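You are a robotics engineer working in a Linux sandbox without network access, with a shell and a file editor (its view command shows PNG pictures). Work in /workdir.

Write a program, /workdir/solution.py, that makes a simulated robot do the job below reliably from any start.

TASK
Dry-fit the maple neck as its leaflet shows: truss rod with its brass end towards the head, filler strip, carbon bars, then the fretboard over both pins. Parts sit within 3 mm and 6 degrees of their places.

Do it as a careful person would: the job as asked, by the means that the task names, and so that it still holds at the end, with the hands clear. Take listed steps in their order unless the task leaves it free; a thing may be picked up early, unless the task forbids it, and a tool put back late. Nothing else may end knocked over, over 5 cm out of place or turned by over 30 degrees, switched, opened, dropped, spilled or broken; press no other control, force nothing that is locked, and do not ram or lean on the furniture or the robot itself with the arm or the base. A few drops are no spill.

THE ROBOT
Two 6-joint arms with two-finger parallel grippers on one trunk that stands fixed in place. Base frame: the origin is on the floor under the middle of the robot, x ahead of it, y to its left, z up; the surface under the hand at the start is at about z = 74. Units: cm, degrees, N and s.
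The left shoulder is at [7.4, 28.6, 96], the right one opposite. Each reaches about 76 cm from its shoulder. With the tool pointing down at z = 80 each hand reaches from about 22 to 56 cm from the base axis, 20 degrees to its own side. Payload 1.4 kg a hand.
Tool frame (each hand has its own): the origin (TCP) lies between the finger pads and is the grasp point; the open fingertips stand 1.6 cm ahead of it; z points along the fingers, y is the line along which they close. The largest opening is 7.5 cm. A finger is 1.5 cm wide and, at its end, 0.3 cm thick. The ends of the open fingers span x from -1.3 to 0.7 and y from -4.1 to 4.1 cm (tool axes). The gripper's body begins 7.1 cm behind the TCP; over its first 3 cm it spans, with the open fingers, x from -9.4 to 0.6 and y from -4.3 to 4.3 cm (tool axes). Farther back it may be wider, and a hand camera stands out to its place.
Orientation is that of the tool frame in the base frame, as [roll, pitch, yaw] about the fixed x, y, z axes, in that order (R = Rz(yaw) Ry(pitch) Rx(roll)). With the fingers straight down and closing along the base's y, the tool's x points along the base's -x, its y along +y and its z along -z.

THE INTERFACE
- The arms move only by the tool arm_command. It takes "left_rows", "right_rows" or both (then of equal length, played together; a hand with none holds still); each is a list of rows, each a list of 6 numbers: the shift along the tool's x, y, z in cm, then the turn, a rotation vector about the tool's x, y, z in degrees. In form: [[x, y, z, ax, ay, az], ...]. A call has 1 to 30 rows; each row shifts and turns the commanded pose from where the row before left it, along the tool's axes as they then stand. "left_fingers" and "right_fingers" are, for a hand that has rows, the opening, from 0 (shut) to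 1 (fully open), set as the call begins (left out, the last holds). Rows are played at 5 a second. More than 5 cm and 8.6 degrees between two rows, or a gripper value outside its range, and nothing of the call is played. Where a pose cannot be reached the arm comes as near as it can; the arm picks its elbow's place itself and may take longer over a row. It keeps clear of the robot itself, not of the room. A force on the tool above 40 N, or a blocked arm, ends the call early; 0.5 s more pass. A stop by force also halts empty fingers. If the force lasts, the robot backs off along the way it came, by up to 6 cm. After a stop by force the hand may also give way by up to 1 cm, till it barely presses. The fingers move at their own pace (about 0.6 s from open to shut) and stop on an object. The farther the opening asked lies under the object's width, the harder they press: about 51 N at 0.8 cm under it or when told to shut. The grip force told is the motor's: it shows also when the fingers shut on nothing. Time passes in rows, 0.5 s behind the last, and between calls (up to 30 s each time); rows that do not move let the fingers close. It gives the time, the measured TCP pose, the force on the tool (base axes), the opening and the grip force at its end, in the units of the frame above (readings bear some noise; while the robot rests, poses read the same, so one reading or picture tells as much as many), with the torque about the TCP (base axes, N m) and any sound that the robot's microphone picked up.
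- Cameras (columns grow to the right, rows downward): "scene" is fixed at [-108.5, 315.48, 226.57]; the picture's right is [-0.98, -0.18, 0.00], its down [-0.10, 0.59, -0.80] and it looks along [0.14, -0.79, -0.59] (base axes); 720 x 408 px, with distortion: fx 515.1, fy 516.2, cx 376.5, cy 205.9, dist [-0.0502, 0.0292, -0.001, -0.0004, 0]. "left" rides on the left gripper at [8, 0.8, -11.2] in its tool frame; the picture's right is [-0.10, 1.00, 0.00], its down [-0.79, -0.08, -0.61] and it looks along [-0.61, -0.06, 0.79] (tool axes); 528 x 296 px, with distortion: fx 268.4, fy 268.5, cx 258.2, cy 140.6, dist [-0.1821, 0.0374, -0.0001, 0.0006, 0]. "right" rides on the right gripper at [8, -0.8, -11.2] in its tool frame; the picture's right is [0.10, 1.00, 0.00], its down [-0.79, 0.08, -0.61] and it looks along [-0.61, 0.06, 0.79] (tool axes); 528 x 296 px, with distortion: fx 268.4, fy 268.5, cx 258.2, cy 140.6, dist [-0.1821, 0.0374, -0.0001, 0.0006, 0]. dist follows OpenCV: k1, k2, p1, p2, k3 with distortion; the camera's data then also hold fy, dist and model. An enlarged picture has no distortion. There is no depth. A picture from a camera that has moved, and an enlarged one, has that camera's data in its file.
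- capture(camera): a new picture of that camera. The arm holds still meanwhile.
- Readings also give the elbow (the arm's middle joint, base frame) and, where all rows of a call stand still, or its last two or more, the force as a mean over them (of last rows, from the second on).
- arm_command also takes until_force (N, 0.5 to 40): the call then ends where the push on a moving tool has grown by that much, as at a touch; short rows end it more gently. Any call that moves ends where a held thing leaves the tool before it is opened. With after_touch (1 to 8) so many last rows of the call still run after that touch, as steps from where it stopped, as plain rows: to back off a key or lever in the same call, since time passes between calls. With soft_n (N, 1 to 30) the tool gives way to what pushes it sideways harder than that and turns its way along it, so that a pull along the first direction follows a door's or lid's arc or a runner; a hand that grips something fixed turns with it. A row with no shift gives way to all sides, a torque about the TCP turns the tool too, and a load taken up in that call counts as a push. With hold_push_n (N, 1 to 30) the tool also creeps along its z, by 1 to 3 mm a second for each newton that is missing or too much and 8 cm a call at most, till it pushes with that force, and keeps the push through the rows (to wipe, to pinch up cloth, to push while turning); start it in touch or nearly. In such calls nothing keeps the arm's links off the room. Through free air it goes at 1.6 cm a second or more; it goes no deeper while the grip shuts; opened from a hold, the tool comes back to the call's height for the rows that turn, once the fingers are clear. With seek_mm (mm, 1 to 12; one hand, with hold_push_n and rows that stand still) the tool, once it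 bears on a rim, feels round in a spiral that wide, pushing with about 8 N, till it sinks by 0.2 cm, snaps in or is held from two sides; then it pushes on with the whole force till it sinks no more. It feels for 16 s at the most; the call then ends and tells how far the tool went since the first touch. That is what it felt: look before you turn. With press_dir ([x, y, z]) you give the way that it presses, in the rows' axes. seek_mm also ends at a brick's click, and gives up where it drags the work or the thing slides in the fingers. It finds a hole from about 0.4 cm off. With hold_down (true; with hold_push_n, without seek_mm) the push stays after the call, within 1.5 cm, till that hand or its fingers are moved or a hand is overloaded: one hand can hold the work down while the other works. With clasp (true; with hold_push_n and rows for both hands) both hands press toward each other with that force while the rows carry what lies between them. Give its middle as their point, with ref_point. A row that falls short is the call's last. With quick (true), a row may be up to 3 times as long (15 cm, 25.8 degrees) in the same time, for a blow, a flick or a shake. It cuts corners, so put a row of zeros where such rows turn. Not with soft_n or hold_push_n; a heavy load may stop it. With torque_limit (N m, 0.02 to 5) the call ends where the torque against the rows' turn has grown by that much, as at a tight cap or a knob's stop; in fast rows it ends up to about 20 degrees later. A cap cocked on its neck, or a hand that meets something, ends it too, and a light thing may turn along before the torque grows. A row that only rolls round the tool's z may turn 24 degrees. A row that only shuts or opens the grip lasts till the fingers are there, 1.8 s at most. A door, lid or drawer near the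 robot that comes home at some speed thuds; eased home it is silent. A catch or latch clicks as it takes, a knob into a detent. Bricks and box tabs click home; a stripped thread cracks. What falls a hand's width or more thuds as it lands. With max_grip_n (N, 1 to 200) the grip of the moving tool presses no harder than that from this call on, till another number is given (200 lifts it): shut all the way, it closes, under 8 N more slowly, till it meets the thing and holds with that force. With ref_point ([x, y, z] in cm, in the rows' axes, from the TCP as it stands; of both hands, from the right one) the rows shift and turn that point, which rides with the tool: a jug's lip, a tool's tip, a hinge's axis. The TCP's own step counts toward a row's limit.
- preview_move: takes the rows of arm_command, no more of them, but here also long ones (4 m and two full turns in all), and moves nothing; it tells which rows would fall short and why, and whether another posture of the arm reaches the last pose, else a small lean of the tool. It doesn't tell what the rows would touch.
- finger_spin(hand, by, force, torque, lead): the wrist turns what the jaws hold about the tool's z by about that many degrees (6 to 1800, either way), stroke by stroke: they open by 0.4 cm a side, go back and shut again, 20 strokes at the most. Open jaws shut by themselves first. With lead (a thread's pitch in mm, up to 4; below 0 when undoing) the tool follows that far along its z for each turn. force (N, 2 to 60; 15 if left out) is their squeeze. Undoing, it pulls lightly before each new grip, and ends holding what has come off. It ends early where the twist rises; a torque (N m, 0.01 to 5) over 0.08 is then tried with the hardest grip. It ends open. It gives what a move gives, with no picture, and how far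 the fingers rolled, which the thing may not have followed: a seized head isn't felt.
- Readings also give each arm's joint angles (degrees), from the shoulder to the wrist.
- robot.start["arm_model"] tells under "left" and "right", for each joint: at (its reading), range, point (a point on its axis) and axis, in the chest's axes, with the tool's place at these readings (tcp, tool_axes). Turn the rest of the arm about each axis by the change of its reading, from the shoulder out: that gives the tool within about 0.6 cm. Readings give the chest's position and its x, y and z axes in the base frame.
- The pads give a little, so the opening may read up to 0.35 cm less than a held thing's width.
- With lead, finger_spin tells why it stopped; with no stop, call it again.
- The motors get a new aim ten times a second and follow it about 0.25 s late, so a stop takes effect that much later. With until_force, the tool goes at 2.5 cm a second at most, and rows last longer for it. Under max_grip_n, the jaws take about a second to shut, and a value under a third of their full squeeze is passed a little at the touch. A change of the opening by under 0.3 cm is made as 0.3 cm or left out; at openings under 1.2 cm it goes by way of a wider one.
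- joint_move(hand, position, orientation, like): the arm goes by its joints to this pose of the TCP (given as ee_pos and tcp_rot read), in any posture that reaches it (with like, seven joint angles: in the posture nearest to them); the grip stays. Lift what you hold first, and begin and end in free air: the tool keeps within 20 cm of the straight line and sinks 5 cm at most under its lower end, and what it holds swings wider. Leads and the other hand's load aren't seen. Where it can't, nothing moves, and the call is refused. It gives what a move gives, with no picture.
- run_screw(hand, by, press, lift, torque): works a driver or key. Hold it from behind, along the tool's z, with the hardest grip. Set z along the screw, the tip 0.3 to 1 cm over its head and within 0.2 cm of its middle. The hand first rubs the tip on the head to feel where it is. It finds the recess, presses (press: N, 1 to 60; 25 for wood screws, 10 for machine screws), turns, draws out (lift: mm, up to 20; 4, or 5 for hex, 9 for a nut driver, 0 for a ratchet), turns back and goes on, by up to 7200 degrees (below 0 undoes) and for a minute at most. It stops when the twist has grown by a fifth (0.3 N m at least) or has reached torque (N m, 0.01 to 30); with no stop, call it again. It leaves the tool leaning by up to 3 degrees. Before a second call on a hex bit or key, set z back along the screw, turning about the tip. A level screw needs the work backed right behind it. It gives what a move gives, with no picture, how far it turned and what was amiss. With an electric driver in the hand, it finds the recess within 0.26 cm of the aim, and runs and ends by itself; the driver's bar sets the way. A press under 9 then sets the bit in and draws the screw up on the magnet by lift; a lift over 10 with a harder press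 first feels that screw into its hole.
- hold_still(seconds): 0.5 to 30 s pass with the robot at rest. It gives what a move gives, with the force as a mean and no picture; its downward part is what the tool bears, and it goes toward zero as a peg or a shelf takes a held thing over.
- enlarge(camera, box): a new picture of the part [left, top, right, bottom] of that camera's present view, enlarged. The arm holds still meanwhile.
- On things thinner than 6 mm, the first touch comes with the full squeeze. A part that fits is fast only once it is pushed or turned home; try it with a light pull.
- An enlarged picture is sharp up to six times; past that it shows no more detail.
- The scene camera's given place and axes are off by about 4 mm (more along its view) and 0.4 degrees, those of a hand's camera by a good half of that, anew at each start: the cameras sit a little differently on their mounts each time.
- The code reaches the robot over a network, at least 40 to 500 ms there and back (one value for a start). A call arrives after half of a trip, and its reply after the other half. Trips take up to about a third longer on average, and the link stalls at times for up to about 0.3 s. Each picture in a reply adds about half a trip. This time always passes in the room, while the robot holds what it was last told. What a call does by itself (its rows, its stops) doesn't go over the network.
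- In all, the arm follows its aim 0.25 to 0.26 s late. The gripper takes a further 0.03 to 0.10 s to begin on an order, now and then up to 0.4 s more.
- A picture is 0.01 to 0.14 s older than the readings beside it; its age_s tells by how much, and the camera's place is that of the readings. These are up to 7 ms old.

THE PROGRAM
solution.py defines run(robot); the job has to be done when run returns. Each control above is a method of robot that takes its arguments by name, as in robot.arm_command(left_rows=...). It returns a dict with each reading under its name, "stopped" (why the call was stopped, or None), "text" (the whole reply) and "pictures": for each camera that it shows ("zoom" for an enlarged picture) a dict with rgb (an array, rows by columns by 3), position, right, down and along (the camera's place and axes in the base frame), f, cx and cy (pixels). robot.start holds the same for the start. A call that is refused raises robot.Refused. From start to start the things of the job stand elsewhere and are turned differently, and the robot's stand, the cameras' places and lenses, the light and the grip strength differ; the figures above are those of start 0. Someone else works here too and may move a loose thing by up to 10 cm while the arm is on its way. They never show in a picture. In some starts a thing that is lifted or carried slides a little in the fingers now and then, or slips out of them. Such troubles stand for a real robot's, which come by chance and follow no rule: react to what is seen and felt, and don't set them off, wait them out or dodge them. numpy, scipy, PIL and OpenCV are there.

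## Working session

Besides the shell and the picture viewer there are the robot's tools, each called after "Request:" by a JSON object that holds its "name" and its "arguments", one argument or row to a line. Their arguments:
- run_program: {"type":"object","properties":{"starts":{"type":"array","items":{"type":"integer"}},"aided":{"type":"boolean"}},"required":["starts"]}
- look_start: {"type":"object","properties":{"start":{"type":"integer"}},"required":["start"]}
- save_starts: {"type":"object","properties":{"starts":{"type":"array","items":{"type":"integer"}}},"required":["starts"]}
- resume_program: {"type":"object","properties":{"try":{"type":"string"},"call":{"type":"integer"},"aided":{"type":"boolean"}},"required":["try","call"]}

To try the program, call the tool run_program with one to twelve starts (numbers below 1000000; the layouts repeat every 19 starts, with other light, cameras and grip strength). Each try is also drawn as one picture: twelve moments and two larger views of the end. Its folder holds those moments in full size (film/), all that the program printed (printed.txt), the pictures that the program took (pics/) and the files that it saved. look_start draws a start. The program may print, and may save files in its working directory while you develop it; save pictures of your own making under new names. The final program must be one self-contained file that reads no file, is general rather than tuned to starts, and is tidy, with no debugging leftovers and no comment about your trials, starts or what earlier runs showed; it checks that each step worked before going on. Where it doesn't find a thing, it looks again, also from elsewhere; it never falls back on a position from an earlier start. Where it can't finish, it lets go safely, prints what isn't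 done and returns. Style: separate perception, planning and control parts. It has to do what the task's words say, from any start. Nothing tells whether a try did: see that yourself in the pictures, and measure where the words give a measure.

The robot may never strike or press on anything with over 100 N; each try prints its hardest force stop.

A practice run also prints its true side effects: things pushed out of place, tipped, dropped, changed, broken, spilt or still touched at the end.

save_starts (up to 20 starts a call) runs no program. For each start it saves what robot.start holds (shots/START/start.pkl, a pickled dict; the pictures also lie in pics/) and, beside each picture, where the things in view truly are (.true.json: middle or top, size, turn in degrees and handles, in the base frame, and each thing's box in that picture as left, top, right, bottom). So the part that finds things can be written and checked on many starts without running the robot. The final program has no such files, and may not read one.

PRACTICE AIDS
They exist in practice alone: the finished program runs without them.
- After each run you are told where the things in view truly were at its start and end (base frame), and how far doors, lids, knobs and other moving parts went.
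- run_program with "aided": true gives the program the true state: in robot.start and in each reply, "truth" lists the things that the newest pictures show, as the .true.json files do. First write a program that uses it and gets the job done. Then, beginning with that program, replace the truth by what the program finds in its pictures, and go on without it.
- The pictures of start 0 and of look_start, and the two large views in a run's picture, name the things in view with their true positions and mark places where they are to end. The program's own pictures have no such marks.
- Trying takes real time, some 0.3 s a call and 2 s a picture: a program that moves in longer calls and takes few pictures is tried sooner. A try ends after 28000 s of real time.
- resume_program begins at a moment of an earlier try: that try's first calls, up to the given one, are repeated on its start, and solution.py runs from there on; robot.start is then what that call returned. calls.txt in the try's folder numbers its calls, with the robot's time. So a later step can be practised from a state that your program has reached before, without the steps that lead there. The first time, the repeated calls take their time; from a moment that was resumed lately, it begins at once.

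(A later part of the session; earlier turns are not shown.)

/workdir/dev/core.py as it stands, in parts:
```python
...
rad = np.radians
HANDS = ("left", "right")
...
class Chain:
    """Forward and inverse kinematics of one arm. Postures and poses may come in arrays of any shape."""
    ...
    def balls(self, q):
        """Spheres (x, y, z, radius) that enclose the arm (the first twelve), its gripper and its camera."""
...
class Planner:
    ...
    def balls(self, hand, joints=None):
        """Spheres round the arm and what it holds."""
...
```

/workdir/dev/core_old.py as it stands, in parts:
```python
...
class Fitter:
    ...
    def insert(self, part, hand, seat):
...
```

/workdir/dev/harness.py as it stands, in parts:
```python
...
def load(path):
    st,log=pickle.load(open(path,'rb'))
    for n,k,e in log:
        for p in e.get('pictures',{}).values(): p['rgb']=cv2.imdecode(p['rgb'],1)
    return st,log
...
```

```bash
cd /workdir; cat dev/tx.py dev/jc.py dev/tr.py; python3 dev/tx.py 013_start4 88 | cut -c1-600 | head -80; python3 dev/jc.py 013_start4 left 84 100
```

```text
import sys,pickle,re
st,log=pickle.load(open(f'/workdir/runs/{sys.argv[1]}/rec.pkl','rb'))
for i,(n,k,e) in enumerate(log):
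    if n in('capture','enlarge'): continue
    t=[l for l in e['text'].split('\n') if not re.match(r'(left|right)_\w+( angles)?:|chest|clock',l)]
    if len(sys.argv)>2 and str(i) in sys.argv[2:]: print(i,e['text'],{a:b for a,b in e.items() if a not in('text','pictures','truth')})
    elif any(t): print(i,e['clock'],' | '.join(t)[:400])
import sys,pickle; sys.path.insert(0,'/workdir/dev')
import numpy as np
from core import *
np.set_printoptions(suppress=True,linewidth=200,precision=2,sign=' ',floatmode='fixed')
st,log=pickle.load(open(f'/workdir/runs/{sys.argv[1]}/rec.pkl','rb'))
h=sys.argv[2]; ch=Chain(st,h); q=rad(st[h+'_joint angles'])[Chain.MOVING]; C=ch.forward(q); qc=q
lo,hi=int(sys.argv[3]),int(sys.argv[4])
for i,(n,k,e) in enumerate(log):
    if n=='arm_command' and h+'_rows' in k:
        for r in k[h+'_rows']: C=C@frame(r[:3],rad(r[3:]))
        c=ch.inverse(C); m=rad(e[h+'_joint angles'])[Chain.MOVING]
        if lo<=i+1<=hi: print(i+1,len(k[h+'_rows']),'m',np.degrees(m).round(0).astype(int),'dc',np.degrees(c-qc),'dm',np.degrees(m-q),'m-c',np.degrees(m-c))
        q,qc=m,c
import sys,pickle
st,log=pickle.load(open(f'/workdir/runs/{sys.argv[1]}/rec.pkl','rb'))
last={}
for i,(n,k,e) in enumerate(log):
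    for t in e.get('truth',[]):
        nm=t['name']
        if not any(w in nm for w in sys.argv[2:]): continue
        key=(tuple(t['centre']),t['yaw'],t['tilt'],tuple(t['foot_top_z']))
        if key not in last.setdefault(nm,[])[-3:]: print(i+1,e.get('clock'),nm,*key)
        last[nm].append(key)
0 2.0 left joints allow a turn about the tool's z of: [160.0, -90.0]
3 4.4 right joints allow a turn about the tool's z of: [90.0, -160.0]
6 9.8 left joints allow a turn about the tool's z of: [200.0, -40.0]
9 12.6 right joints allow a turn about the tool's z of: [130.0, -120.0]
12 18.3 left joints allow a turn about the tool's z of: [220.0, -20.0]
14 20.4 right joints allow a turn about the tool's z of: [130.0, -110.0]
16 24.4 right joints allow a turn about the tool's z of: [120.0, -130.0]
17 28.4 left joints allow a turn about the tool's z of: [120.0, -120.0]
18 32.3 right joints allow a turn about the tool's z of: [170.0, -70.0]
22 35.5 left joints allow a turn about the tool's z of: [40.0, -120.0]
24 37.7 left joints allow a turn about the tool's z of: [40.0, -110.0]
26 40.9 left joints allow a turn about the tool's z of: [40.0, -120.0]
28 42.5 left_mean force: [-0.63, 1.5, 2.3] | right_mean force: [-1.15, -0.4, 0.84] | left joints allow a turn about the tool's z of: [40.0, -120.0]
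30 45.7 left joints allow a turn about the tool's z of: [50.0, -120.0]
35 49.1 left joints allow a turn about the tool's z of: [90.0, -150.0]
36 52.1 right joints allow a turn about the tool's z of: [140.0, -90.0]
40 55.3 left joints allow a turn about the tool's z of: [100.0, -140.0]
43 58.2 left joints allow a turn about the tool's z of: [90.0, -150.0]
46 60.8 left joints allow a turn about the tool's z of: [90.0, -150.0]
49 65.8 left joints allow a turn about the tool's z of: [90.0, -150.0]
52 67.5 left_mean force: [-0.94, 0.81, 2.73] | right_mean force: [-3.23, -2.36, 0.01] | left joints allow a turn about the tool's z of: [90.0, -150.0]
53 70.5 left joints allow a turn about the tool's z of: [90.0, -150.0]
54 72.1 left_mean force: [1.04, 0.32, -1.78] | right_mean force: [-2.85, -2.13, 0.01] | left joints allow a turn about the tool's z of: [90.0, -150.0]
56 75.4 left joints allow a turn about the tool's z of: [10.0, -240.0]
59 82.1 left joints allow a turn about the tool's z of: [220.0, -30.0]
61 85.0 right joints allow a turn about the tool's z of: [140.0, -100.0]
63 89.3 right joints allow a turn about the tool's z of: [120.0, -130.0]
64 93.7 left joints allow a turn about the tool's z of: [130.0, -110.0]
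65 98.7 right joints allow a turn about the tool's z of: [190.0, -50.0]
69 101.9 left joints allow a turn about the tool's z of: [130.0, -110.0]
71 104.1 left joints allow a turn about the tool's z of: [130.0, -110.0]
73 105.7 left_mean force: [0.69, 0.24, 1.2] | right_mean force: [0.09, 0.88, 1.84] | left joints allow a turn about the tool's z of: [130.0, -110.0]
75 108.9 left joints allow a turn about the tool's z of: [130.0, -110.0]
80 112.8 left joints allow a turn about the tool's z of: [90.0, -150.0]
81 118.0 right joints allow a turn about the tool's z of: [160.0, -80.0]
85 121.2 left joints allow a turn about the tool's z of: [90.0, -150.0]
88 clock: 124.3
left_ee_pos: [37.88, 16.2, 80.81]
left_tcp_rot: [170.4, 3.3, 130.1]
left_ft_force: [1.1, 0.2, 1.2]
left_torque: [-0.01, 0.0, -0.06]
left_finger_gap: 0.48
left_finger_force: 51.9
left_joint angles: [29.7, 29.7, 0.0, 108.1, 35.7, 97.9, -20.4]
left_elbow: [19.11, 22.5, 118.9]
right_ee_pos: [47.32, 0.63, 89.87]
right_tcp_rot: [-178.6, 45.5, -104.4]
right_ft_force: [-4.8, -3.3, -0.3]
right_torque: [-0.01, 0.02, 0.07]
right_finger_gap: 7.5
right_finger_force: 0.1
right_joint angles: [29.8, 32.6, 0.0, 88.7, 22.4, 60.4, -35.3]
right_elbow: [20.09, -21.91, 118.21]
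left joints allow a turn about the tool's z of: [0.0, -140.0]
chest position: [0.0, -0.0, 96.0]
chest axes: [[1.0, 0.0, 0.0], [0.0, 1.0, 0.0], [0.0, 0.0, 1.0]] {'stopped': None, 'clock': 124.3, 'left_ee_pos': [37.88, 16.2, 80.81], 'left_tcp_rot': [170.4, 3.3, 130.1], 'left_ft_force': [1.1, 0.2, 1.2], 'left_torque': [-0.01, 0.0, -0.06], 'left_finger_gap': 0.48, 'left_finger_force': 51.9, 'left_joint angles': [29.7, 29.7, 0.0, 108.1, 35.7, 97.9, -20.4], 'left_elbow': [19.11, 22.5, 118.9], 'right_ee_pos': [47.32, 0.63, 89.87], 'right_tcp_rot': [-178.6, 45.5, -104.4], 'right_ft_force': [-4.8, -3.3, -0.3], 'right_torque': [-0.01, 0.02, 0.07], 'right_finger_gap': 7.5, 'right_finger_force': 0.1
91 127.4 left joints allow a turn about the tool's z of: [0.0, -140.0]
94 132.8 left joints allow a turn about the tool's z of: [90.0, -150.0]
97 138.5 left joints allow a turn about the tool's z of: [100.0, -140.0]
100 144.5 left joints allow a turn about the tool's z of: [100.0, -140.0]
103 150.6 left joints allow a turn about the tool's z of: [100.0, -140.0]
106 153.3 left joints allow a turn about the tool's z of: [90.0, -150.0]
109 156.0 left joints allow a turn about the tool's z of: [90.0, -150.0]
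112 159.3 left joints allow a turn about the tool's z of: [90.0, -150.0]
115 162.6 left joints allow a turn about the tool's z of: [90.0, -150.0]
118 165.9 left joints allow a turn about the tool's z of: [90.0, -150.0]
121 169.6 left joints allow a turn about the tool's z of: [0.0, -140.0]
124 173.9 left joints allow a turn about the tool's z of: [0.0, -140.0]
127 176.8 left joints allow a turn about the tool's z of: [0.0, -140.0]
130 182.1 left joints allow a turn about the tool's z of: [100.0, -140.0]
133 187.9 left joints allow a turn about the tool's z of: [100.0, -140.0]
136 189.8 left_mean force: [2.73, -0.99, 2.51] | right_mean force: [-1.85, -1.06, 0.18] | left joints allow a turn about the tool's z of: [100.0, -140.0]
137 192.6 left joints allow a turn about the tool's z of: [90.0, -150.0]
138 194.2 left_mean force: [0.92, -1.18, -2.02] | right_mean force: [-1.45, -1.05, 0.33] | left joints allow a turn about the tool's z of: [90.0, -150.0]
140 197.7 left joints allow a turn about the tool's z of: [0.0, -240.0]
143 204.4 left joints allow a turn about the tool's z of: [200.0, -50.0]
145 207.6 right joints allow a turn about the tool's z of: [120.0, -120.0]
147 212.2 right joints allow a turn about the tool's z of: [120.0, -130.0]
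148 216.3 left joints allow a turn about the tool's z of: [110.0, -120.0]
149 220.2 right joints allow a turn about the tool's z of: [150.0, -90.0]
86 10 m [ 26  30 108  36  91 -23] dc [ 0.64  5.48  3.32 -7.07  0.76  0.91] dm [ 0.10  3.70  3.40 -6.90  0.00  0.10] m-c [-0.24 -0.86 -0.15  0.38 -0.30 -0.34]
89 10 m [ 30  30 108  36  98 -20] dc [ 3.85 -0.22  0.42  0.75  7.93  3.09] dm [ 3.40  0.20  0.20  0.20  6.80  2.60] m-c [-0.69 -0.44 -0.37 -0.17 -1.43 -0.83]
92 10 m [ 30  30 108  36  98 -20] dc [ 3.97 -0.00  0.00 -1.74  7.48  2.74] dm [ 0.00  0.00  0.10  0.00  0.00  0.00] m-c [-4.65 -0.44 -0.27  1.57 -8.91 -3.57]
95 22 m [ 27  30 111  31  93 -22] dc [-3.67  0.00  3.31 -6.49 -7.01 -3.33] dm [-2.70  0.40  2.50 -5.10 -5.00 -1.70] m-c [-3.69 -0.04 -1.08  2.96 -6.90 -1.94]
98 23 m [ 27  30 111  30  92 -22] dc [ 0.01  0.20  0.29 -1.14 -0.24  1.07] dm [-0.30  0.00  0.10 -0.10 -0.50  0.00] m-c [-3.99 -0.24 -1.27  4.00 -7.16 -3.01]
```

```bash
cd /workdir; grep -v '^   pic' runs/013_start4/log.txt | cut -c1-220 | tail -70
```

```text
   go l 144s #101 [38.2 16.4 79.3] dq [ 4.2 -0.6  1.7 -4.9  7.7  2.7] eq [-4.1  0.4 -1.4  4.5 -7.7 -2.7] e [-0.74  1.02 -0.17] F [-0.5, 0.2, 6.8] gap 0.48
[144.5] sunk -0.22 ss [-0.18  0.11 -0.47 -0.18  0.01 -0.23 -0.17 -0.09  0.02]
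   go l 151s #104 [38.2 16.4 79.3] dq [ 4.1 -0.3  1.9 -5.7  7.5  2.7] eq [-4.2  0.  -1.4  5.1 -7.5 -2.7] e [-0.81  1.19  0.05] F [0.1, -0.1, 8.5] gap 0.48
[150.6] sunk -0.22 ss [-0.17  0.1  -0.38 -0.17  0.   -0.22 -0.17 -0.09 -0.07]
   go l 153s #107 [37.8 17.4 81. ] dq [ 0.  -3.1 -2.   5.1 -0.1 -0. ] eq [-4.6  2.2 -1.5  2.9 -7.8 -3.2] e [-0.38  0.98 -0.83] F [-1.0, -1.2, -2.0] gap 0.48
[153.3] lifted sW [-1.08  0.34  1.25 -1.07 -0.04  1.5  -1.07 -0.41  1.76]
   go l 156s #110 [37.8 17.3 80.1] dq [ 3.4  0.5  0.4 -2.5  5.8  1.9] eq [-4.4  1.9 -1.6  3.1 -7.9 -3.2] e [-0.38  0.8  -0.58] F [-0.2, 0.5, 1.5] gap 0.48
[156.0] hover sW [-1.17  0.26  0.28 -1.16 -0.01  0.76 -1.16 -0.28  1.24]
   go l 159s #113 [37.5 17.  80.1] dq [ 4.4 -1.8  1.6 -3.1  7.8  3.2] eq [-3.6  1.3 -0.8  2.3 -7.2 -2.5] e [-0.58  0.52 -0.5 ] F [1.1, 1.8, 1.1] gap 0.48
[159.3] hover sW [-1.09 -0.12  0.33 -1.08 -0.35  0.76 -1.08 -0.57  1.18]
   go l 163s #116 [37.4 16.8 80.2] dq [ 3.5 -1.3  0.7 -2.2  7.   2.4] eq [-2.9  0.4  0.3  1.2 -6.5 -1.8] e [-0.71  0.29 -0.37] F [0.5, 0.7, 0.6] gap 0.48
[162.6] hover sW [-0.99 -0.35  0.65 -0.99 -0.56  0.87 -0.99 -0.77  1.09]
   go l 166s #119 [37.8 16.4 80.4] dq [ 2.8 -0.4 -0.3 -1.2  6.5  1.8] eq [-2.4  0.3 -0.2  0.7 -6.  -1. ] e [-0.29 -0.08 -0.16] F [-0.9, 0.5, 0.7] gap 0.48
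[165.9] hover sW [-0.44 -0.11  1.06 -0.44 -0.49  1.04 -0.43 -0.87  1.01]
   go l 170s #122 [38.  15.9 80.4] dq [ 7.1 -0.3  0.2 -1.5 16.3  4. ] eq [-1.8  0.3  0.5 -0.4 -5.5  0.1] e [-0.5  -0.27 -0.68] F [3.4, -0.4, 0.1] gap 0.48
[169.6] dip ss [-0.25 -0.01 -0.19 -0.23 -0.33  0.75 -0.2  -0.65  1.69]
   go l 174s #125 [38.1 16.1 80.4] dq [ 2.3 -0.3 -0.5  0.3  7.2 -0.7] eq [-1.8  0.2  0.8 -0.7 -5.4  0. ] e [-0.54 -0.2  -0.78] F [2.6, -1.2, -1.5] gap 0.48
[173.9] sway ss [-0.35 -0.04 -0.26 -0.32 -0.01  0.79 -0.29  0.02  1.85]
   go l 177s #128 [38.1 16.1 80.4] dq [ 5.2 -0.2 -0.8  0.2 11.9  2.5] eq [ -5.1   0.2   0.8  -0.2 -11.9  -2.6] e [-0.63  0.38 -1.37] F [2.4, -0.3, -1.6] gap 0.48
[176.8] slid ss [-0.35 -0.03 -0.24 -0.32 -0.01  0.81 -0.29  0.01  1.86]
   go l 182s #131 [38.4 16.1 79.5] dq [ 3.9 -0.2  2.1 -5.   9.3  1.7] eq [ -4.9   0.1   0.2   0.6 -11.6  -2.4] e [-0.55  0.23 -0.96] F [0.2, -0.1, -0.2] gap 0.48
[182.1] sunk -0.19 ss [ 0.08 -0.04 -0.2   0.08  0.03 -0.1   0.08  0.1  -0.01]
   go l 188s #134 [38.4 16.1 79.5] dq [ 4.8  0.1  0.5 -1.7 11.5  2.4] eq [ -4.7  -0.3   0.1   0.9 -11.5  -2.4] e [-0.51  0.13 -0.72] F [2.4, -2.0, 2.0] gap 0.48
[187.9] sunk -0.19 ss [ 0.13 -0.06 -0.13  0.13  0.01 -0.18  0.13  0.08 -0.24]
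   go l 193s #138 [39.1 17.2 84.6] dq [-0.1 -6.9 -5.5 12.5 -0.  -0. ] eq [ -6.7   2.9  -2.6   2.2 -11.6  -4.7] e [ 0.57  0.98 -0.95] F [0.0, -0.9, -1.5] gap 1.48
[194.2] rims [np.float64(1.0), np.float64(1.0)]
   go l 198s #141 [26.7 34.4 86.1] dq [-24.6 -41.5  37.8  10.4  -5.3 -71.5] eq [-10.7  16.1  -9.1   4.8  -4.2 -12.5] e [ 1.53  2.55 -1.55] F [2.4, -0.3, -0.3] gap 7.46
[197.7] rims [np.float64(1.0), np.float64(1.0)]
[197.7] flush [True, True]
   go l 204s #144 [22.9 12.3 99. ] dq [ 59.1  -5.5 -19.2  11.5  14.2 196.2] eq [-18.    1.3  -3.1   5.2 -11.8 -18.1] e [2.75 3.79 2.16] F [-0.2, 0.5, -0.7] gap 7.46
   go r 208s #146 [33.1 -5.6 98.2] dq [ 11.5 -18.9  -0.   39.3  27.6  33. ] eq [-0.1  0.4 -0.9  0.1 -0.2 -0. ] e [0.24 0.23 0.19] F [3.3, 1.1, 0.2] gap 7.5
[207.6] candidates [(np.float64(25.3), array([36.7, -5.8])), (np.float64(26.7), array([40.9, -1.5])), (np.float64(2.7), array([48.5, -2.7])), (np.float64(10.7), array([46.9, 18.7]))]
[207.6] first carbon bar left [41.02 -1.52 76.17] grip [-0.1  -0.    1.23] [ 0. -6.  0.]
   go r 212s #148 [ 29.2 -27.7  97.1] dq [-37.2 -16.5  21.3   8.8   1.    7.5] eq [ 0.2 -0.1 -0.3  0.   0.3  0. ] e [0.12 0.02 0.16] F [2.2, 1.8, 1.5] gap 7.5
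   go l 216s #149 [41.9 -2.  86. ] dq [ 16.4  60.3 -56.2 -14.2  17.1 -68. ] eq [ -4.4  -4.3   3.4  -0.8 -12.   -1.9] e [-0.07  0.52  2.09] F [-6.3, 5.1, -1.1] gap 7.46
   go r 220s #150 [ 42.7 -20.9  87.6] dq [  0.7   7.9  24.8 -70.  -27.1 -35. ] eq [ 0.1  0.4 -0.3  0.7  0.2 -0.1] e [-0.14  0.01 -0.23] F [-0.8, 0.8, 2.0] gap 7.5
[220.2] see [2, 1, 2]
   go l 224s #154 [40.1 -3.2 81.4] dq [ 4.5  6.6  2.7 -7.5 11.9  1.7] eq [ -2.4  -5.3   5.5  -1.5 -11.7  -0.6] e [-1.5 -0.4  2.1] F [-3.1, 3.4, 0.9] gap 2.4
[223.5] grasp miss [-0.84 -1.82  3.79]
   go l 226s #156 [39.6 -3.7 80. ] dq [ 2.2  6.5 -4.4 -0.9 11.9  0.7] eq [ -1.2  -5.5   5.8  -1.7 -11.1   0.3] e [-2.14 -1.06  2.12] F [0.6, 0.1, 1.7] gap 2.4
[225.7] grasp miss [-0.85 -2.44  2.37]
   go l 229s #158 [39.2 -3.9 79.9] dq [ 1.2  5.5 -5.8  1.7 11.1 -0.3] eq [ -0.5  -5.2   5.5  -1.3 -10.4   0.2] e [-2.46 -1.24  1.99] F [0.7, 0.7, 0.1] gap 2.4
[228.7] grasp miss [-1.01 -2.82  2.26]
   go l 232s #160 [39.1 -3.9 79.8] dq [ 0.6  5.3 -5.5  1.3 10.4 -0.1] eq [-0.1 -5.1  5.2 -0.8 -9.4 -0.1] e [-2.6  -1.23  1.94] F [-0.4, 1.9, 1.8] gap 2.4
[231.8] grasp miss [-1.18 -2.91  2.19]
   go l 235s #162 [39.2 -3.9 79.6] dq [ 0.   5.1 -5.3  0.8  9.5  0. ] eq [ 0.1 -4.4  4.5 -0.2 -9.  -0.1] e [-2.59 -1.2   1.71] F [0.9, 0.5, 0.9] gap 2.4
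[234.8] grasp miss [-1.12 -2.77  1.97]
   go l 238s #164 [39.3 -3.8 79.1] dq [-0.1  4.4 -4.5  0.2  9.   0.1] eq [ 0.2 -3.6  4.  -0.3 -8.2  0.1] e [-2.42 -1.15  1.27] F [-0.3, 1.5, 0.4] gap 2.4
[237.8] grasp miss [-1.1  -2.6   1.47]
[237.8] Traceback (most recent call last):
  File "/workdir/dev/harness.py", line 63, in main
    try: fn(r)
         ~~^^^
  File "solution.py", line 4, in job
    Fitter(robot).run()
    ~~~~~~~~~~~~~~~~~^^
  File "/workdir/dev/core.py", line 1616, in run
    self.fit(part)
    ~~~~~~~~^^^^^^
  File "/workdir/dev/core.py", line 1597, in fit
    Pick(self.scout, part, hand).run(grip)
    ~~~~~~~~~~~~~~~~~~~~~~~~~~~~~~~~^^^^^^
  File "/workdir/dev/core.py", line 1346, in run
    self.reach_down(grip)
    ~~~~~~~~~~~~~~~^^^^^^
  File "/workdir/dev/core.py", line 1375, in reach_down
    raise Trouble(f"the fingers did not get to the {part.name}")
core.Trouble: the fingers did not get to the first carbon bar

[237.8] EXC Trouble('the fingers did not get to the first carbon bar') [('main', 63), ('job', 4), ('run', 1616), ('fit', 1597), ('run', 1346), ('reach_down', 1375)]
```

```bash
cd /workdir; python3 dev/tx.py 013_start4 91 | grep -A22 '^91 clock' | cut -c1-300; cat dev/cc.py; python3 - <<'E'
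import pickle,numpy as np
st,log=pickle.load(open('/workdir/runs/013_start4/rec.pkl','rb'))
print(st['arm_model']['left']['range'],st['arm_model']['left']['at'])
print(np.round(log[91][1]['left_rows'],2))
E
```

```text
91 clock: 127.4
left_ee_pos: [37.86, 16.21, 80.8]
left_tcp_rot: [170.4, 3.3, 130.1]
left_ft_force: [0.8, 0.0, 0.8]
left_torque: [-0.03, 0.08, -0.01]
left_finger_gap: 0.48
left_finger_force: 51.9
left_joint angles: [29.7, 29.7, 0.0, 108.2, 35.7, 97.9, -20.4]
left_elbow: [19.11, 22.5, 118.9]
right_ee_pos: [47.32, 0.65, 89.88]
right_tcp_rot: [-178.6, 45.5, -104.4]
right_ft_force: [-3.0, -2.3, -0.5]
right_torque: [-0.02, 0.0, 0.08]
right_finger_gap: 7.5
right_finger_force: 0.0
right_joint angles: [29.8, 32.6, 0.0, 88.7, 22.4, 60.4, -35.3]
right_elbow: [20.09, -21.91, 118.21]
left joints allow a turn about the tool's z of: [0.0, -140.0]
chest position: [0.0, -0.0, 96.0]
chest axes: [[1.0, 0.0, 0.0], [0.0, 1.0, 0.0], [0.0, 0.0, 1.0]] {'stopped': None, 'clock': 127.4, 'left_ee_pos': [37.86, 16.21, 80.8], 'left_tcp_rot': [170.4, 3.3, 130.1], 'left_ft_force': [0.8, 0.0, 0.8], 'left_torque': [-0.03, 0.08, -0.01], 'left_finger_gap': 0.48, 'left_finger_force': 51.9, 'left
94 132.8 left joints allow a turn about the tool's z of: [90.0, -150.0]
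97 138.5 left joints allow a turn about the tool's z of: [100.0, -140.0]
100 144.5 left joints allow a turn about the tool's z of: [100.0, -140.0]
import sys,pickle; sys.path.insert(0,'/workdir/dev')
import numpy as np,glob
from core import *
np.set_printoptions(suppress=True,linewidth=200,precision=1)
for run in sys.argv[1:]:
  st,log=pickle.load(open(f'/workdir/runs/{run}/rec.pkl','rb')); ch={h:Chain(st,h) for h in HANDS}
  least=(99,)
  for i,(n,k,e) in enumerate(log):
    if n!='arm_command': continue
    B=[ch[h].balls(rad(e[h+'_joint angles'])[Chain.MOVING]) for h in HANDS]
    d=np.linalg.norm(B[0][:,None,:3]-B[1][None,:,:3],axis=2)-B[0][:,None,3]-B[1][None,:,3]; a,b=np.unravel_index(d.argmin(),d.shape)
    if 'out of reach' in e['text']:
        T=[ch[h].forward(rad(e[h+'_joint angles'])[Chain.MOVING]) for h in HANDS]
        print(run,i,'gap %.2f'%d.min(),a,b,'gaps',e['left_finger_gap'],e['right_finger_gap'],'\n  right in left\n',(inverse(T[0])@T[1])[:3],'\n  left in right',(inverse(T[1])@T[0])[:3,3], e['left_joint angles'],e['right_joint angles'])
    else: least=min(least,(d.min(),i,a,b))
  print('  least ok',least)
[[-148.0, 173.0], [-88.0, 118.0], [0.0, 0.0], [2.0, 175.0], [-88.0, 88.0], [2.0, 178.0], [-118.0, 118.0]] [14.6, 11.02, 0.0, 94.47, 73.85, 89.16, 14.57]
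[[-0.03 -0.   -0.01 -0.23  0.    0.03]
 [-0.09 -0.   -0.04 -0.65  0.01  0.07]
 [-0.14 -0.01 -0.06 -1.   -0.    0.11]
 [-0.17 -0.01 -0.08 -1.22 -0.02  0.13]
 [-0.18 -0.01 -0.1  -1.3  -0.05  0.12]
 [-0.18 -0.01 -0.1  -1.22 -0.07  0.11]
 [-0.15 -0.01 -0.09 -1.   -0.07  0.08]
 [-0.1  -0.01 -0.06 -0.65 -0.05  0.05]
 [-0.03 -0.   -0.02 -0.23 -0.02  0.02]
 [ 0.    0.    0.    0.    0.    0.  ]]
```

```bash
cd /workdir; ls runs/013_start4 runs/013_start4/film | head -40; sed -n 85,100p runs/013_start4/calls.txt | cut -c1-250
```

```text
runs/013_start4:
calls.txt
dbg
film
film.png
log.txt
pics
printed.txt
rec.pkl
solution.py

runs/013_start4/film:
00_0s.png
01_24s.png
02_38s.png
03_58s.png
04_72s.png
05_99s.png
06_110s.png
07_133s.png
08_153s.png
09_188s.png
10_212s.png
11_238s.png
85 118.5 s enlarge
86 121.2 s arm_command
87 121.3 s enlarge
88 121.5 s enlarge
89 124.3 s arm_command
90 124.4 s enlarge
91 124.6 s enlarge
92 127.4 s arm_command
93 127.5 s enlarge
94 127.7 s enlarge
95 132.8 s arm_command
96 132.9 s enlarge
97 133.1 s enlarge
98 138.5 s arm_command
99 138.6 s enlarge
100 138.8 s enlarge
```

```bash
cd /workdir; cat > dev/gp.py <<'E'
import sys,pickle,re; sys.path.insert(0,'/workdir/dev')
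import numpy as np,glob
from core import *
np.set_printoptions(suppress=True,linewidth=200,precision=1)
for run in sys.argv[1:]:
  st,log=pickle.load(open(f'/workdir/runs/{run}/rec.pkl','rb')); ch={h:Chain(st,h) for h in HANDS}
  for i,(n,k,e) in enumerate(log):
    if n!='arm_command': continue
    B=[ch[h].balls(rad(e[h+'_joint angles'])[Chain.MOVING]) for h in HANDS]
    d=np.linalg.norm(B[0][:,None,:3]-B[1][None,:,:3],axis=2)-B[0][:,None,3]-B[1][None,:,3]; a,b=np.unravel_index(d.argmin(),d.shape)
    al=re.findall(r"(\w+) joints allow.*: \[(.*)\]",e['text'])
    if d.min()<5: print(run,i+1,'gap %.2f'%d.min(),a,b,al,'OOR' if 'out of reach' in e['text'] else '')
E
python3 dev/gp.py 013_start4 013_start0 013_start5 013_start1
```

```text
013_start4 15 gap 3.84 13 14 [('right', '130.0, -110.0')] 
013_start4 19 gap 3.78 13 14 [('right', '170.0, -70.0')] 
013_start4 23 gap 4.02 11 14 [('left', '40.0, -120.0')] 
013_start4 25 gap 4.09 11 14 [('left', '40.0, -110.0')] 
013_start4 27 gap 3.91 11 14 [('left', '40.0, -120.0')] 
013_start4 29 gap 3.91 11 14 [('left', '40.0, -120.0')] 
013_start4 31 gap 3.49 13 18 [('left', '50.0, -120.0')] 
013_start4 37 gap 4.21 11 14 [('right', '140.0, -90.0')] 
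013_start4 41 gap 4.22 11 14 [('left', '100.0, -140.0')] 
013_start4 62 gap 3.85 13 14 [('right', '140.0, -100.0')] 
013_start4 65 gap 2.88 11 14 [('left', '130.0, -110.0')] 
013_start4 66 gap 4.63 13 14 [('right', '190.0, -50.0')] 
013_start4 70 gap 4.78 13 18 [('left', '130.0, -110.0')] 
013_start4 72 gap 4.91 13 20 [('left', '130.0, -110.0')] 
013_start4 74 gap 4.86 13 20 [('left', '130.0, -110.0')] 
013_start4 76 gap 4.81 13 14 [('left', '130.0, -110.0')] 
013_start4 82 gap 4.02 11 14 [('right', '160.0, -80.0')] 
013_start4 86 gap 3.69 11 14 [('left', '90.0, -150.0')] 
013_start4 89 gap 1.73 11 14 [('left', '0.0, -140.0')] 
013_start4 92 gap 1.76 11 14 [('left', '0.0, -140.0')] 
013_start4 95 gap 3.53 11 14 [('left', '90.0, -150.0')] 
013_start4 98 gap 3.71 11 14 [('left', '100.0, -140.0')] 
013_start4 101 gap 3.68 11 14 [('left', '100.0, -140.0')] 
013_start4 104 gap 3.80 11 14 [('left', '100.0, -140.0')] 
013_start4 122 gap 2.22 11 14 [('left', '0.0, -140.0')] 
013_start4 125 gap 1.97 11 14 [('left', '0.0, -140.0')] 
013_start4 128 gap 1.91 11 14 [('left', '0.0, -140.0')] 
013_start4 131 gap 2.98 11 14 [('left', '100.0, -140.0')] 
013_start4 134 gap 3.01 11 14 [('left', '100.0, -140.0')] 
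013_start4 137 gap 3.02 11 14 [('left', '100.0, -140.0')] 
013_start4 154 gap 4.76 13 18 [('left', '120.0, -120.0')] 
013_start4 156 gap 4.11 13 18 [('left', '120.0, -120.0')] 
013_start4 158 gap 3.78 13 18 [('left', '120.0, -120.0')] 
013_start4 160 gap 3.62 13 18 [('left', '120.0, -120.0')] 
013_start4 162 gap 3.58 13 18 [('left', '120.0, -120.0')] 
013_start4 164 gap 3.56 13 18 [('left', '120.0, -120.0')] 
013_start0 9 gap 4.39 13 14 [('right', '70.0, -40.0')] 
013_start0 11 gap 3.48 13 10 [('right', '170.0, -70.0')] 
013_start0 12 gap 4.24 13 14 [('left', '130.0, -110.0')] 
013_start0 20 gap 4.98 13 11 [('right', '170.0, -70.0')] 
013_start0 22 gap 4.26 13 14 [('right', '170.0, -70.0')] 
013_start0 28 gap 4.26 13 14 [('left', '120.0, -120.0')] 
013_start0 32 gap 4.80 13 11 [('right', '170.0, -70.0')] 
013_start0 35 gap 3.61 13 11 [('right', '170.0, -70.0')] 
013_start0 38 gap 3.39 13 11 [('right', '170.0, -70.0')] 
013_start0 41 gap 4.79 13 11 [('right', '170.0, -60.0')] 
013_start0 44 gap 4.90 13 11 [('right', '170.0, -60.0')] 
013_start0 45 gap 3.49 13 14 [('right', '40.0, -60.0')] 
013_start0 46 gap 3.39 13 14 [('right', '40.0, -60.0')] 
013_start0 53 gap 4.03 13 14 [('right', '70.0, -40.0')] 
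013_start0 61 gap 4.02 14 11 [('right', '160.0, -40.0')] 
013_start0 63 gap 3.82 14 11 [('right', '160.0, -40.0')] 
013_start0 65 gap 3.87 14 11 [('right', '160.0, -40.0')] 
013_start0 67 gap 3.90 14 11 [('right', '160.0, -40.0')] 
013_start0 76 gap 3.84 13 14 [('left', '120.0, -120.0')] 
013_start0 80 gap 4.44 17 14 [('right', '170.0, -70.0')] 
013_start0 83 gap 3.52 13 11 [('right', '170.0, -70.0')] 
013_start0 86 gap 2.89 13 11 [('right', '170.0, -70.0')] 
013_start0 89 gap 4.62 17 14 [('right', '170.0, -70.0')] 
013_start0 92 gap 4.62 17 14 [('right', '170.0, -70.0')] 
013_start0 93 gap 2.94 13 14 [('right', '170.0, -70.0')] 
013_start0 94 gap 2.95 13 14 [('right', '170.0, -70.0')] 
013_start0 101 gap 4.26 13 14 [('right', '70.0, -50.0')] 
013_start5 7 gap 3.89 13 14 [('left', '50.0, -60.0')] 
013_start5 12 gap 4.09 13 16 [('left', '130.0, -110.0')] 
013_start5 22 gap 4.17 13 16 [('right', '20.0, -220.0')] 
013_start5 28 gap 4.57 13 16 [('left', '130.0, -110.0')] 
013_start5 48 gap 4.88 13 16 [('right', '10.0, 0.0')] 
013_start5 49 gap 4.87 13 16 [('right', '10.0, 0.0')] 
013_start5 56 gap 4.10 13 14 [('right', '110.0, -140.0')] 
013_start5 60 gap 4.76 14 16 [('left', '10.0, -220.0')] 
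013_start5 64 gap 4.50 14 16 [('right', '20.0, -220.0')] 
013_start5 66 gap 4.68 14 16 [('right', '20.0, -220.0')] 
013_start5 68 gap 4.93 14 16 [('right', '20.0, -220.0')] 
013_start5 70 gap 4.76 14 16 [('right', '20.0, -220.0')] 
013_start5 72 gap 4.68 14 16 [('right', '20.0, -220.0')] 
013_start5 74 gap 4.76 14 16 [('right', '20.0, -220.0')] 
013_start5 76 gap 4.02 14 16 [('right', '20.0, -220.0')] 
013_start5 83 gap 4.80 13 16 [('left', '110.0, -120.0')] 
013_start5 90 gap 4.89 13 16 [('right', '10.0, -30.0')] 
013_start5 93 gap 4.62 13 16 [('right', '10.0, -40.0')] 
013_start5 96 gap 4.32 13 16 [('right', '10.0, -40.0')] 
013_start5 105 gap 4.87 13 16 [('right', '10.0, -40.0')] 
013_start5 108 gap 4.84 13 16 [('right', '10.0, -30.0')] 
013_start5 111 gap 4.86 13 16 [('right', '10.0, -30.0')] 
013_start5 114 gap 4.92 13 16 [('right', '10.0, -30.0')] 
013_start5 117 gap 4.91 13 16 [('right', '10.0, -30.0')] 
013_start5 120 gap 4.87 13 16 [('right', '10.0, -30.0')] 
013_start5 123 gap 4.62 13 16 [('right', '10.0, -30.0')] 
013_start5 126 gap 4.26 13 16 [('right', '10.0, -30.0')] 
013_start5 135 gap 4.92 13 16 [('right', '10.0, -30.0')] 
013_start5 138 gap 4.89 13 16 [('right', '10.0, -20.0')] 
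013_start5 141 gap 4.92 13 16 [('right', '10.0, -30.0')] 
013_start5 144 gap 4.63 13 16 [('right', '10.0, -30.0')] 
013_start5 147 gap 4.89 13 16 [('right', '10.0, -30.0')] 
013_start5 150 gap 4.72 13 16 [('right', '10.0, -30.0')] 
013_start5 153 gap 4.38 13 16 [('right', '10.0, -30.0')] 
013_start5 156 gap 4.29 13 16 [('right', '10.0, -30.0')] 
013_start5 159 gap 4.17 13 16 [('right', '10.0, -30.0')] 
013_start5 162 gap 4.07 13 16 [('right', '10.0, -20.0')] 
013_start1 7 gap 3.93 14 14 [('left', '120.0, -120.0')] 
013_start1 12 gap 4.68 13 14 [('left', '80.0, -150.0')] 
013_start1 16 gap 4.32 13 11 [('right', '140.0, -100.0')] 
013_start1 18 gap 4.07 13 11 [('right', '140.0, -100.0')] 
013_start1 20 gap 4.04 13 11 [('right', '140.0, -100.0')] 
013_start1 22 gap 4.75 13 11 [('right', '140.0, -100.0')] 
013_start1 38 gap 2.90 13 11 [('right', '160.0, -80.0')] 
013_start1 41 gap 2.65 13 11 [('right', '160.0, -80.0')] 
013_start1 44 gap 1.17 13 11 [('right', '160.0, -10.0')] 
013_start1 47 gap 4.06 13 11 [('right', '160.0, -80.0')] 
013_start1 50 gap 4.08 13 11 [('right', '160.0, -80.0')] 
013_start1 51 gap 3.74 13 11 [('right', '160.0, -80.0')] 
013_start1 52 gap 3.78 13 11 [('right', '160.0, -80.0')] 
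```

View /workdir/runs/013_start4/film/07_133s.png

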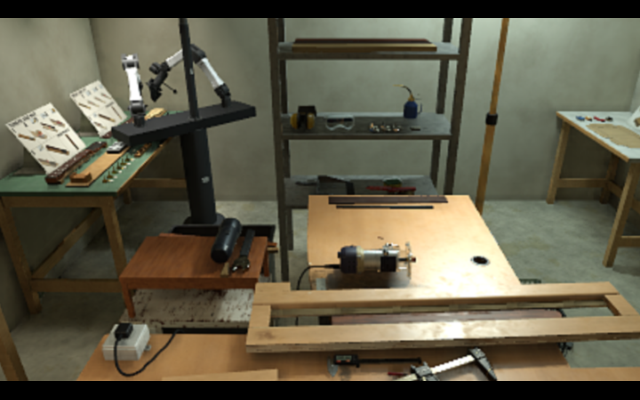

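```bash
cd /workdir; ls start0 start0/pics; cat start0/pics/000_left.json | head -c 1500; echo; ls shots/0 shots/0/pics 2>/dev/null; cat shots/0/pics/*left*.true.json | head -c 3000
```

```text
start0:
pics

start0/pics:
000_left.json
000_left.png
000_right.json
000_right.png
000_scene.json
000_scene.png
{"position": [18.66, 7.03, 110.54], "right": [0.1036, 0.9945, -0.0206], "down": [0.7848, -0.069, 0.6159], "along": [0.611, -0.08, -0.7876], "f": 268.4, "cx": 258.2, "cy": 140.6, "fy": 268.5, "dist": [-0.1821, 0.0374, -0.0001, 0.0006, 0], "model": "radial", "age_s": 0.021}
shots/0:
pics
start.pkl

shots/0/pics:
000_left.json
000_left.png
000_left.true.json
000_right.json
000_right.png
000_right.true.json
000_scene.json
000_scene.png
000_scene.true.json
{"time_s": 0.0, "things": [{"name": "truss rod", "centre": [30.7, -10.5, 75.7], "size": [43.3, 0.9, 1.0], "yaw": -96.0, "tilt": 0, "foot_top_z": [75.2, 76.1], "box": [12, 58, 292, 81]}, {"name": "mahogany filler strip", "centre": [24.7, -9.8, 75.5], "size": [40.6, 0.6, 0.6], "yaw": -96.0, "tilt": 0, "foot_top_z": [75.2, 75.8], "box": [2, 13, 284, 43]}, {"name": "carbon bar", "centre": [27.7, -10.3, 75.7], "size": [37.0, 0.5, 1.0], "yaw": -96.0, "tilt": 0, "foot_top_z": [75.2, 76.1], "box": [18, 36, 269, 62]}, {"name": "carbon bar", "centre": [33.6, -11.7, 75.7], "size": [37.0, 0.5, 1.0], "yaw": -96.0, "tilt": 0, "foot_top_z": [75.2, 76.1], "box": [31, 78, 263, 97]}, {"name": "slotted fretboard", "centre": [56.1, 0.8, 75.5], "size": [46.0, 5.9, 0.6], "yaw": -87.0, "tilt": 0, "foot_top_z": [75.2, 75.8], "box": [198, 159, 335, 198]}, {"name": "strip rest", "centre": [29.2, -10.0, 74.7], "size": [25.4, 12.0, 1.5], "yaw": -96.0, "tilt": 0, "foot_top_z": [74.0, 75.5], "box": [39, 3, 232, 99]}, {"name": "tuner bushing", "centre":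 [26.5, 35.5, 75.6], "size": [1.5, 1.5, 1.5], "yaw": -5.0, "tilt": 0, "foot_top_z": [74.8, 76.3], "box": [458, -2, 472, 12]}, {"name": "fretboard rest", "centre": [56.1, 0.8, 74.6], "size": [27.4, 6.6, 1.2], "yaw": -87.0, "tilt": 0, "foot_top_z": [74.0, 75.2], "box": [306, 156, 314, 162]}, {"name": "tuner bushing", "centre": [26.5, 38.7, 75.6], "size": [1.5, 1.5, 1.5], "yaw": -22.0, "tilt": 0, "foot_top_z": [74.8, 76.3], "box": [477, -2, 492, 12]}, {"name": "tuner bushing", "centre": [26.5, 41.9, 75.6], "size": [1.5, 1.5, 1.5], "yaw": -39.0, "tilt": 0, "foot_top_z": [74.8, 76.3], "box": [496, -2, 511, 11]}, {"name": "bushing block", "centre": [26.5, 43.5, 74.8], "size": [20.0, 3.2, 1.6], "yaw": -90.0, "tilt": 0, "foot_top_z": [74.0, 75.6], "box": [438, -24, 538, 27]}, {"name": "slotted bone nut", "centre": [31.8, 43.5, 74.5], "size": [4.4, 0.5, 1.0], "yaw": -86.0, "tilt": 0, "foot_top_z": [74.0, 74.9], "box": [479, 31, 508, 44]}]}
```

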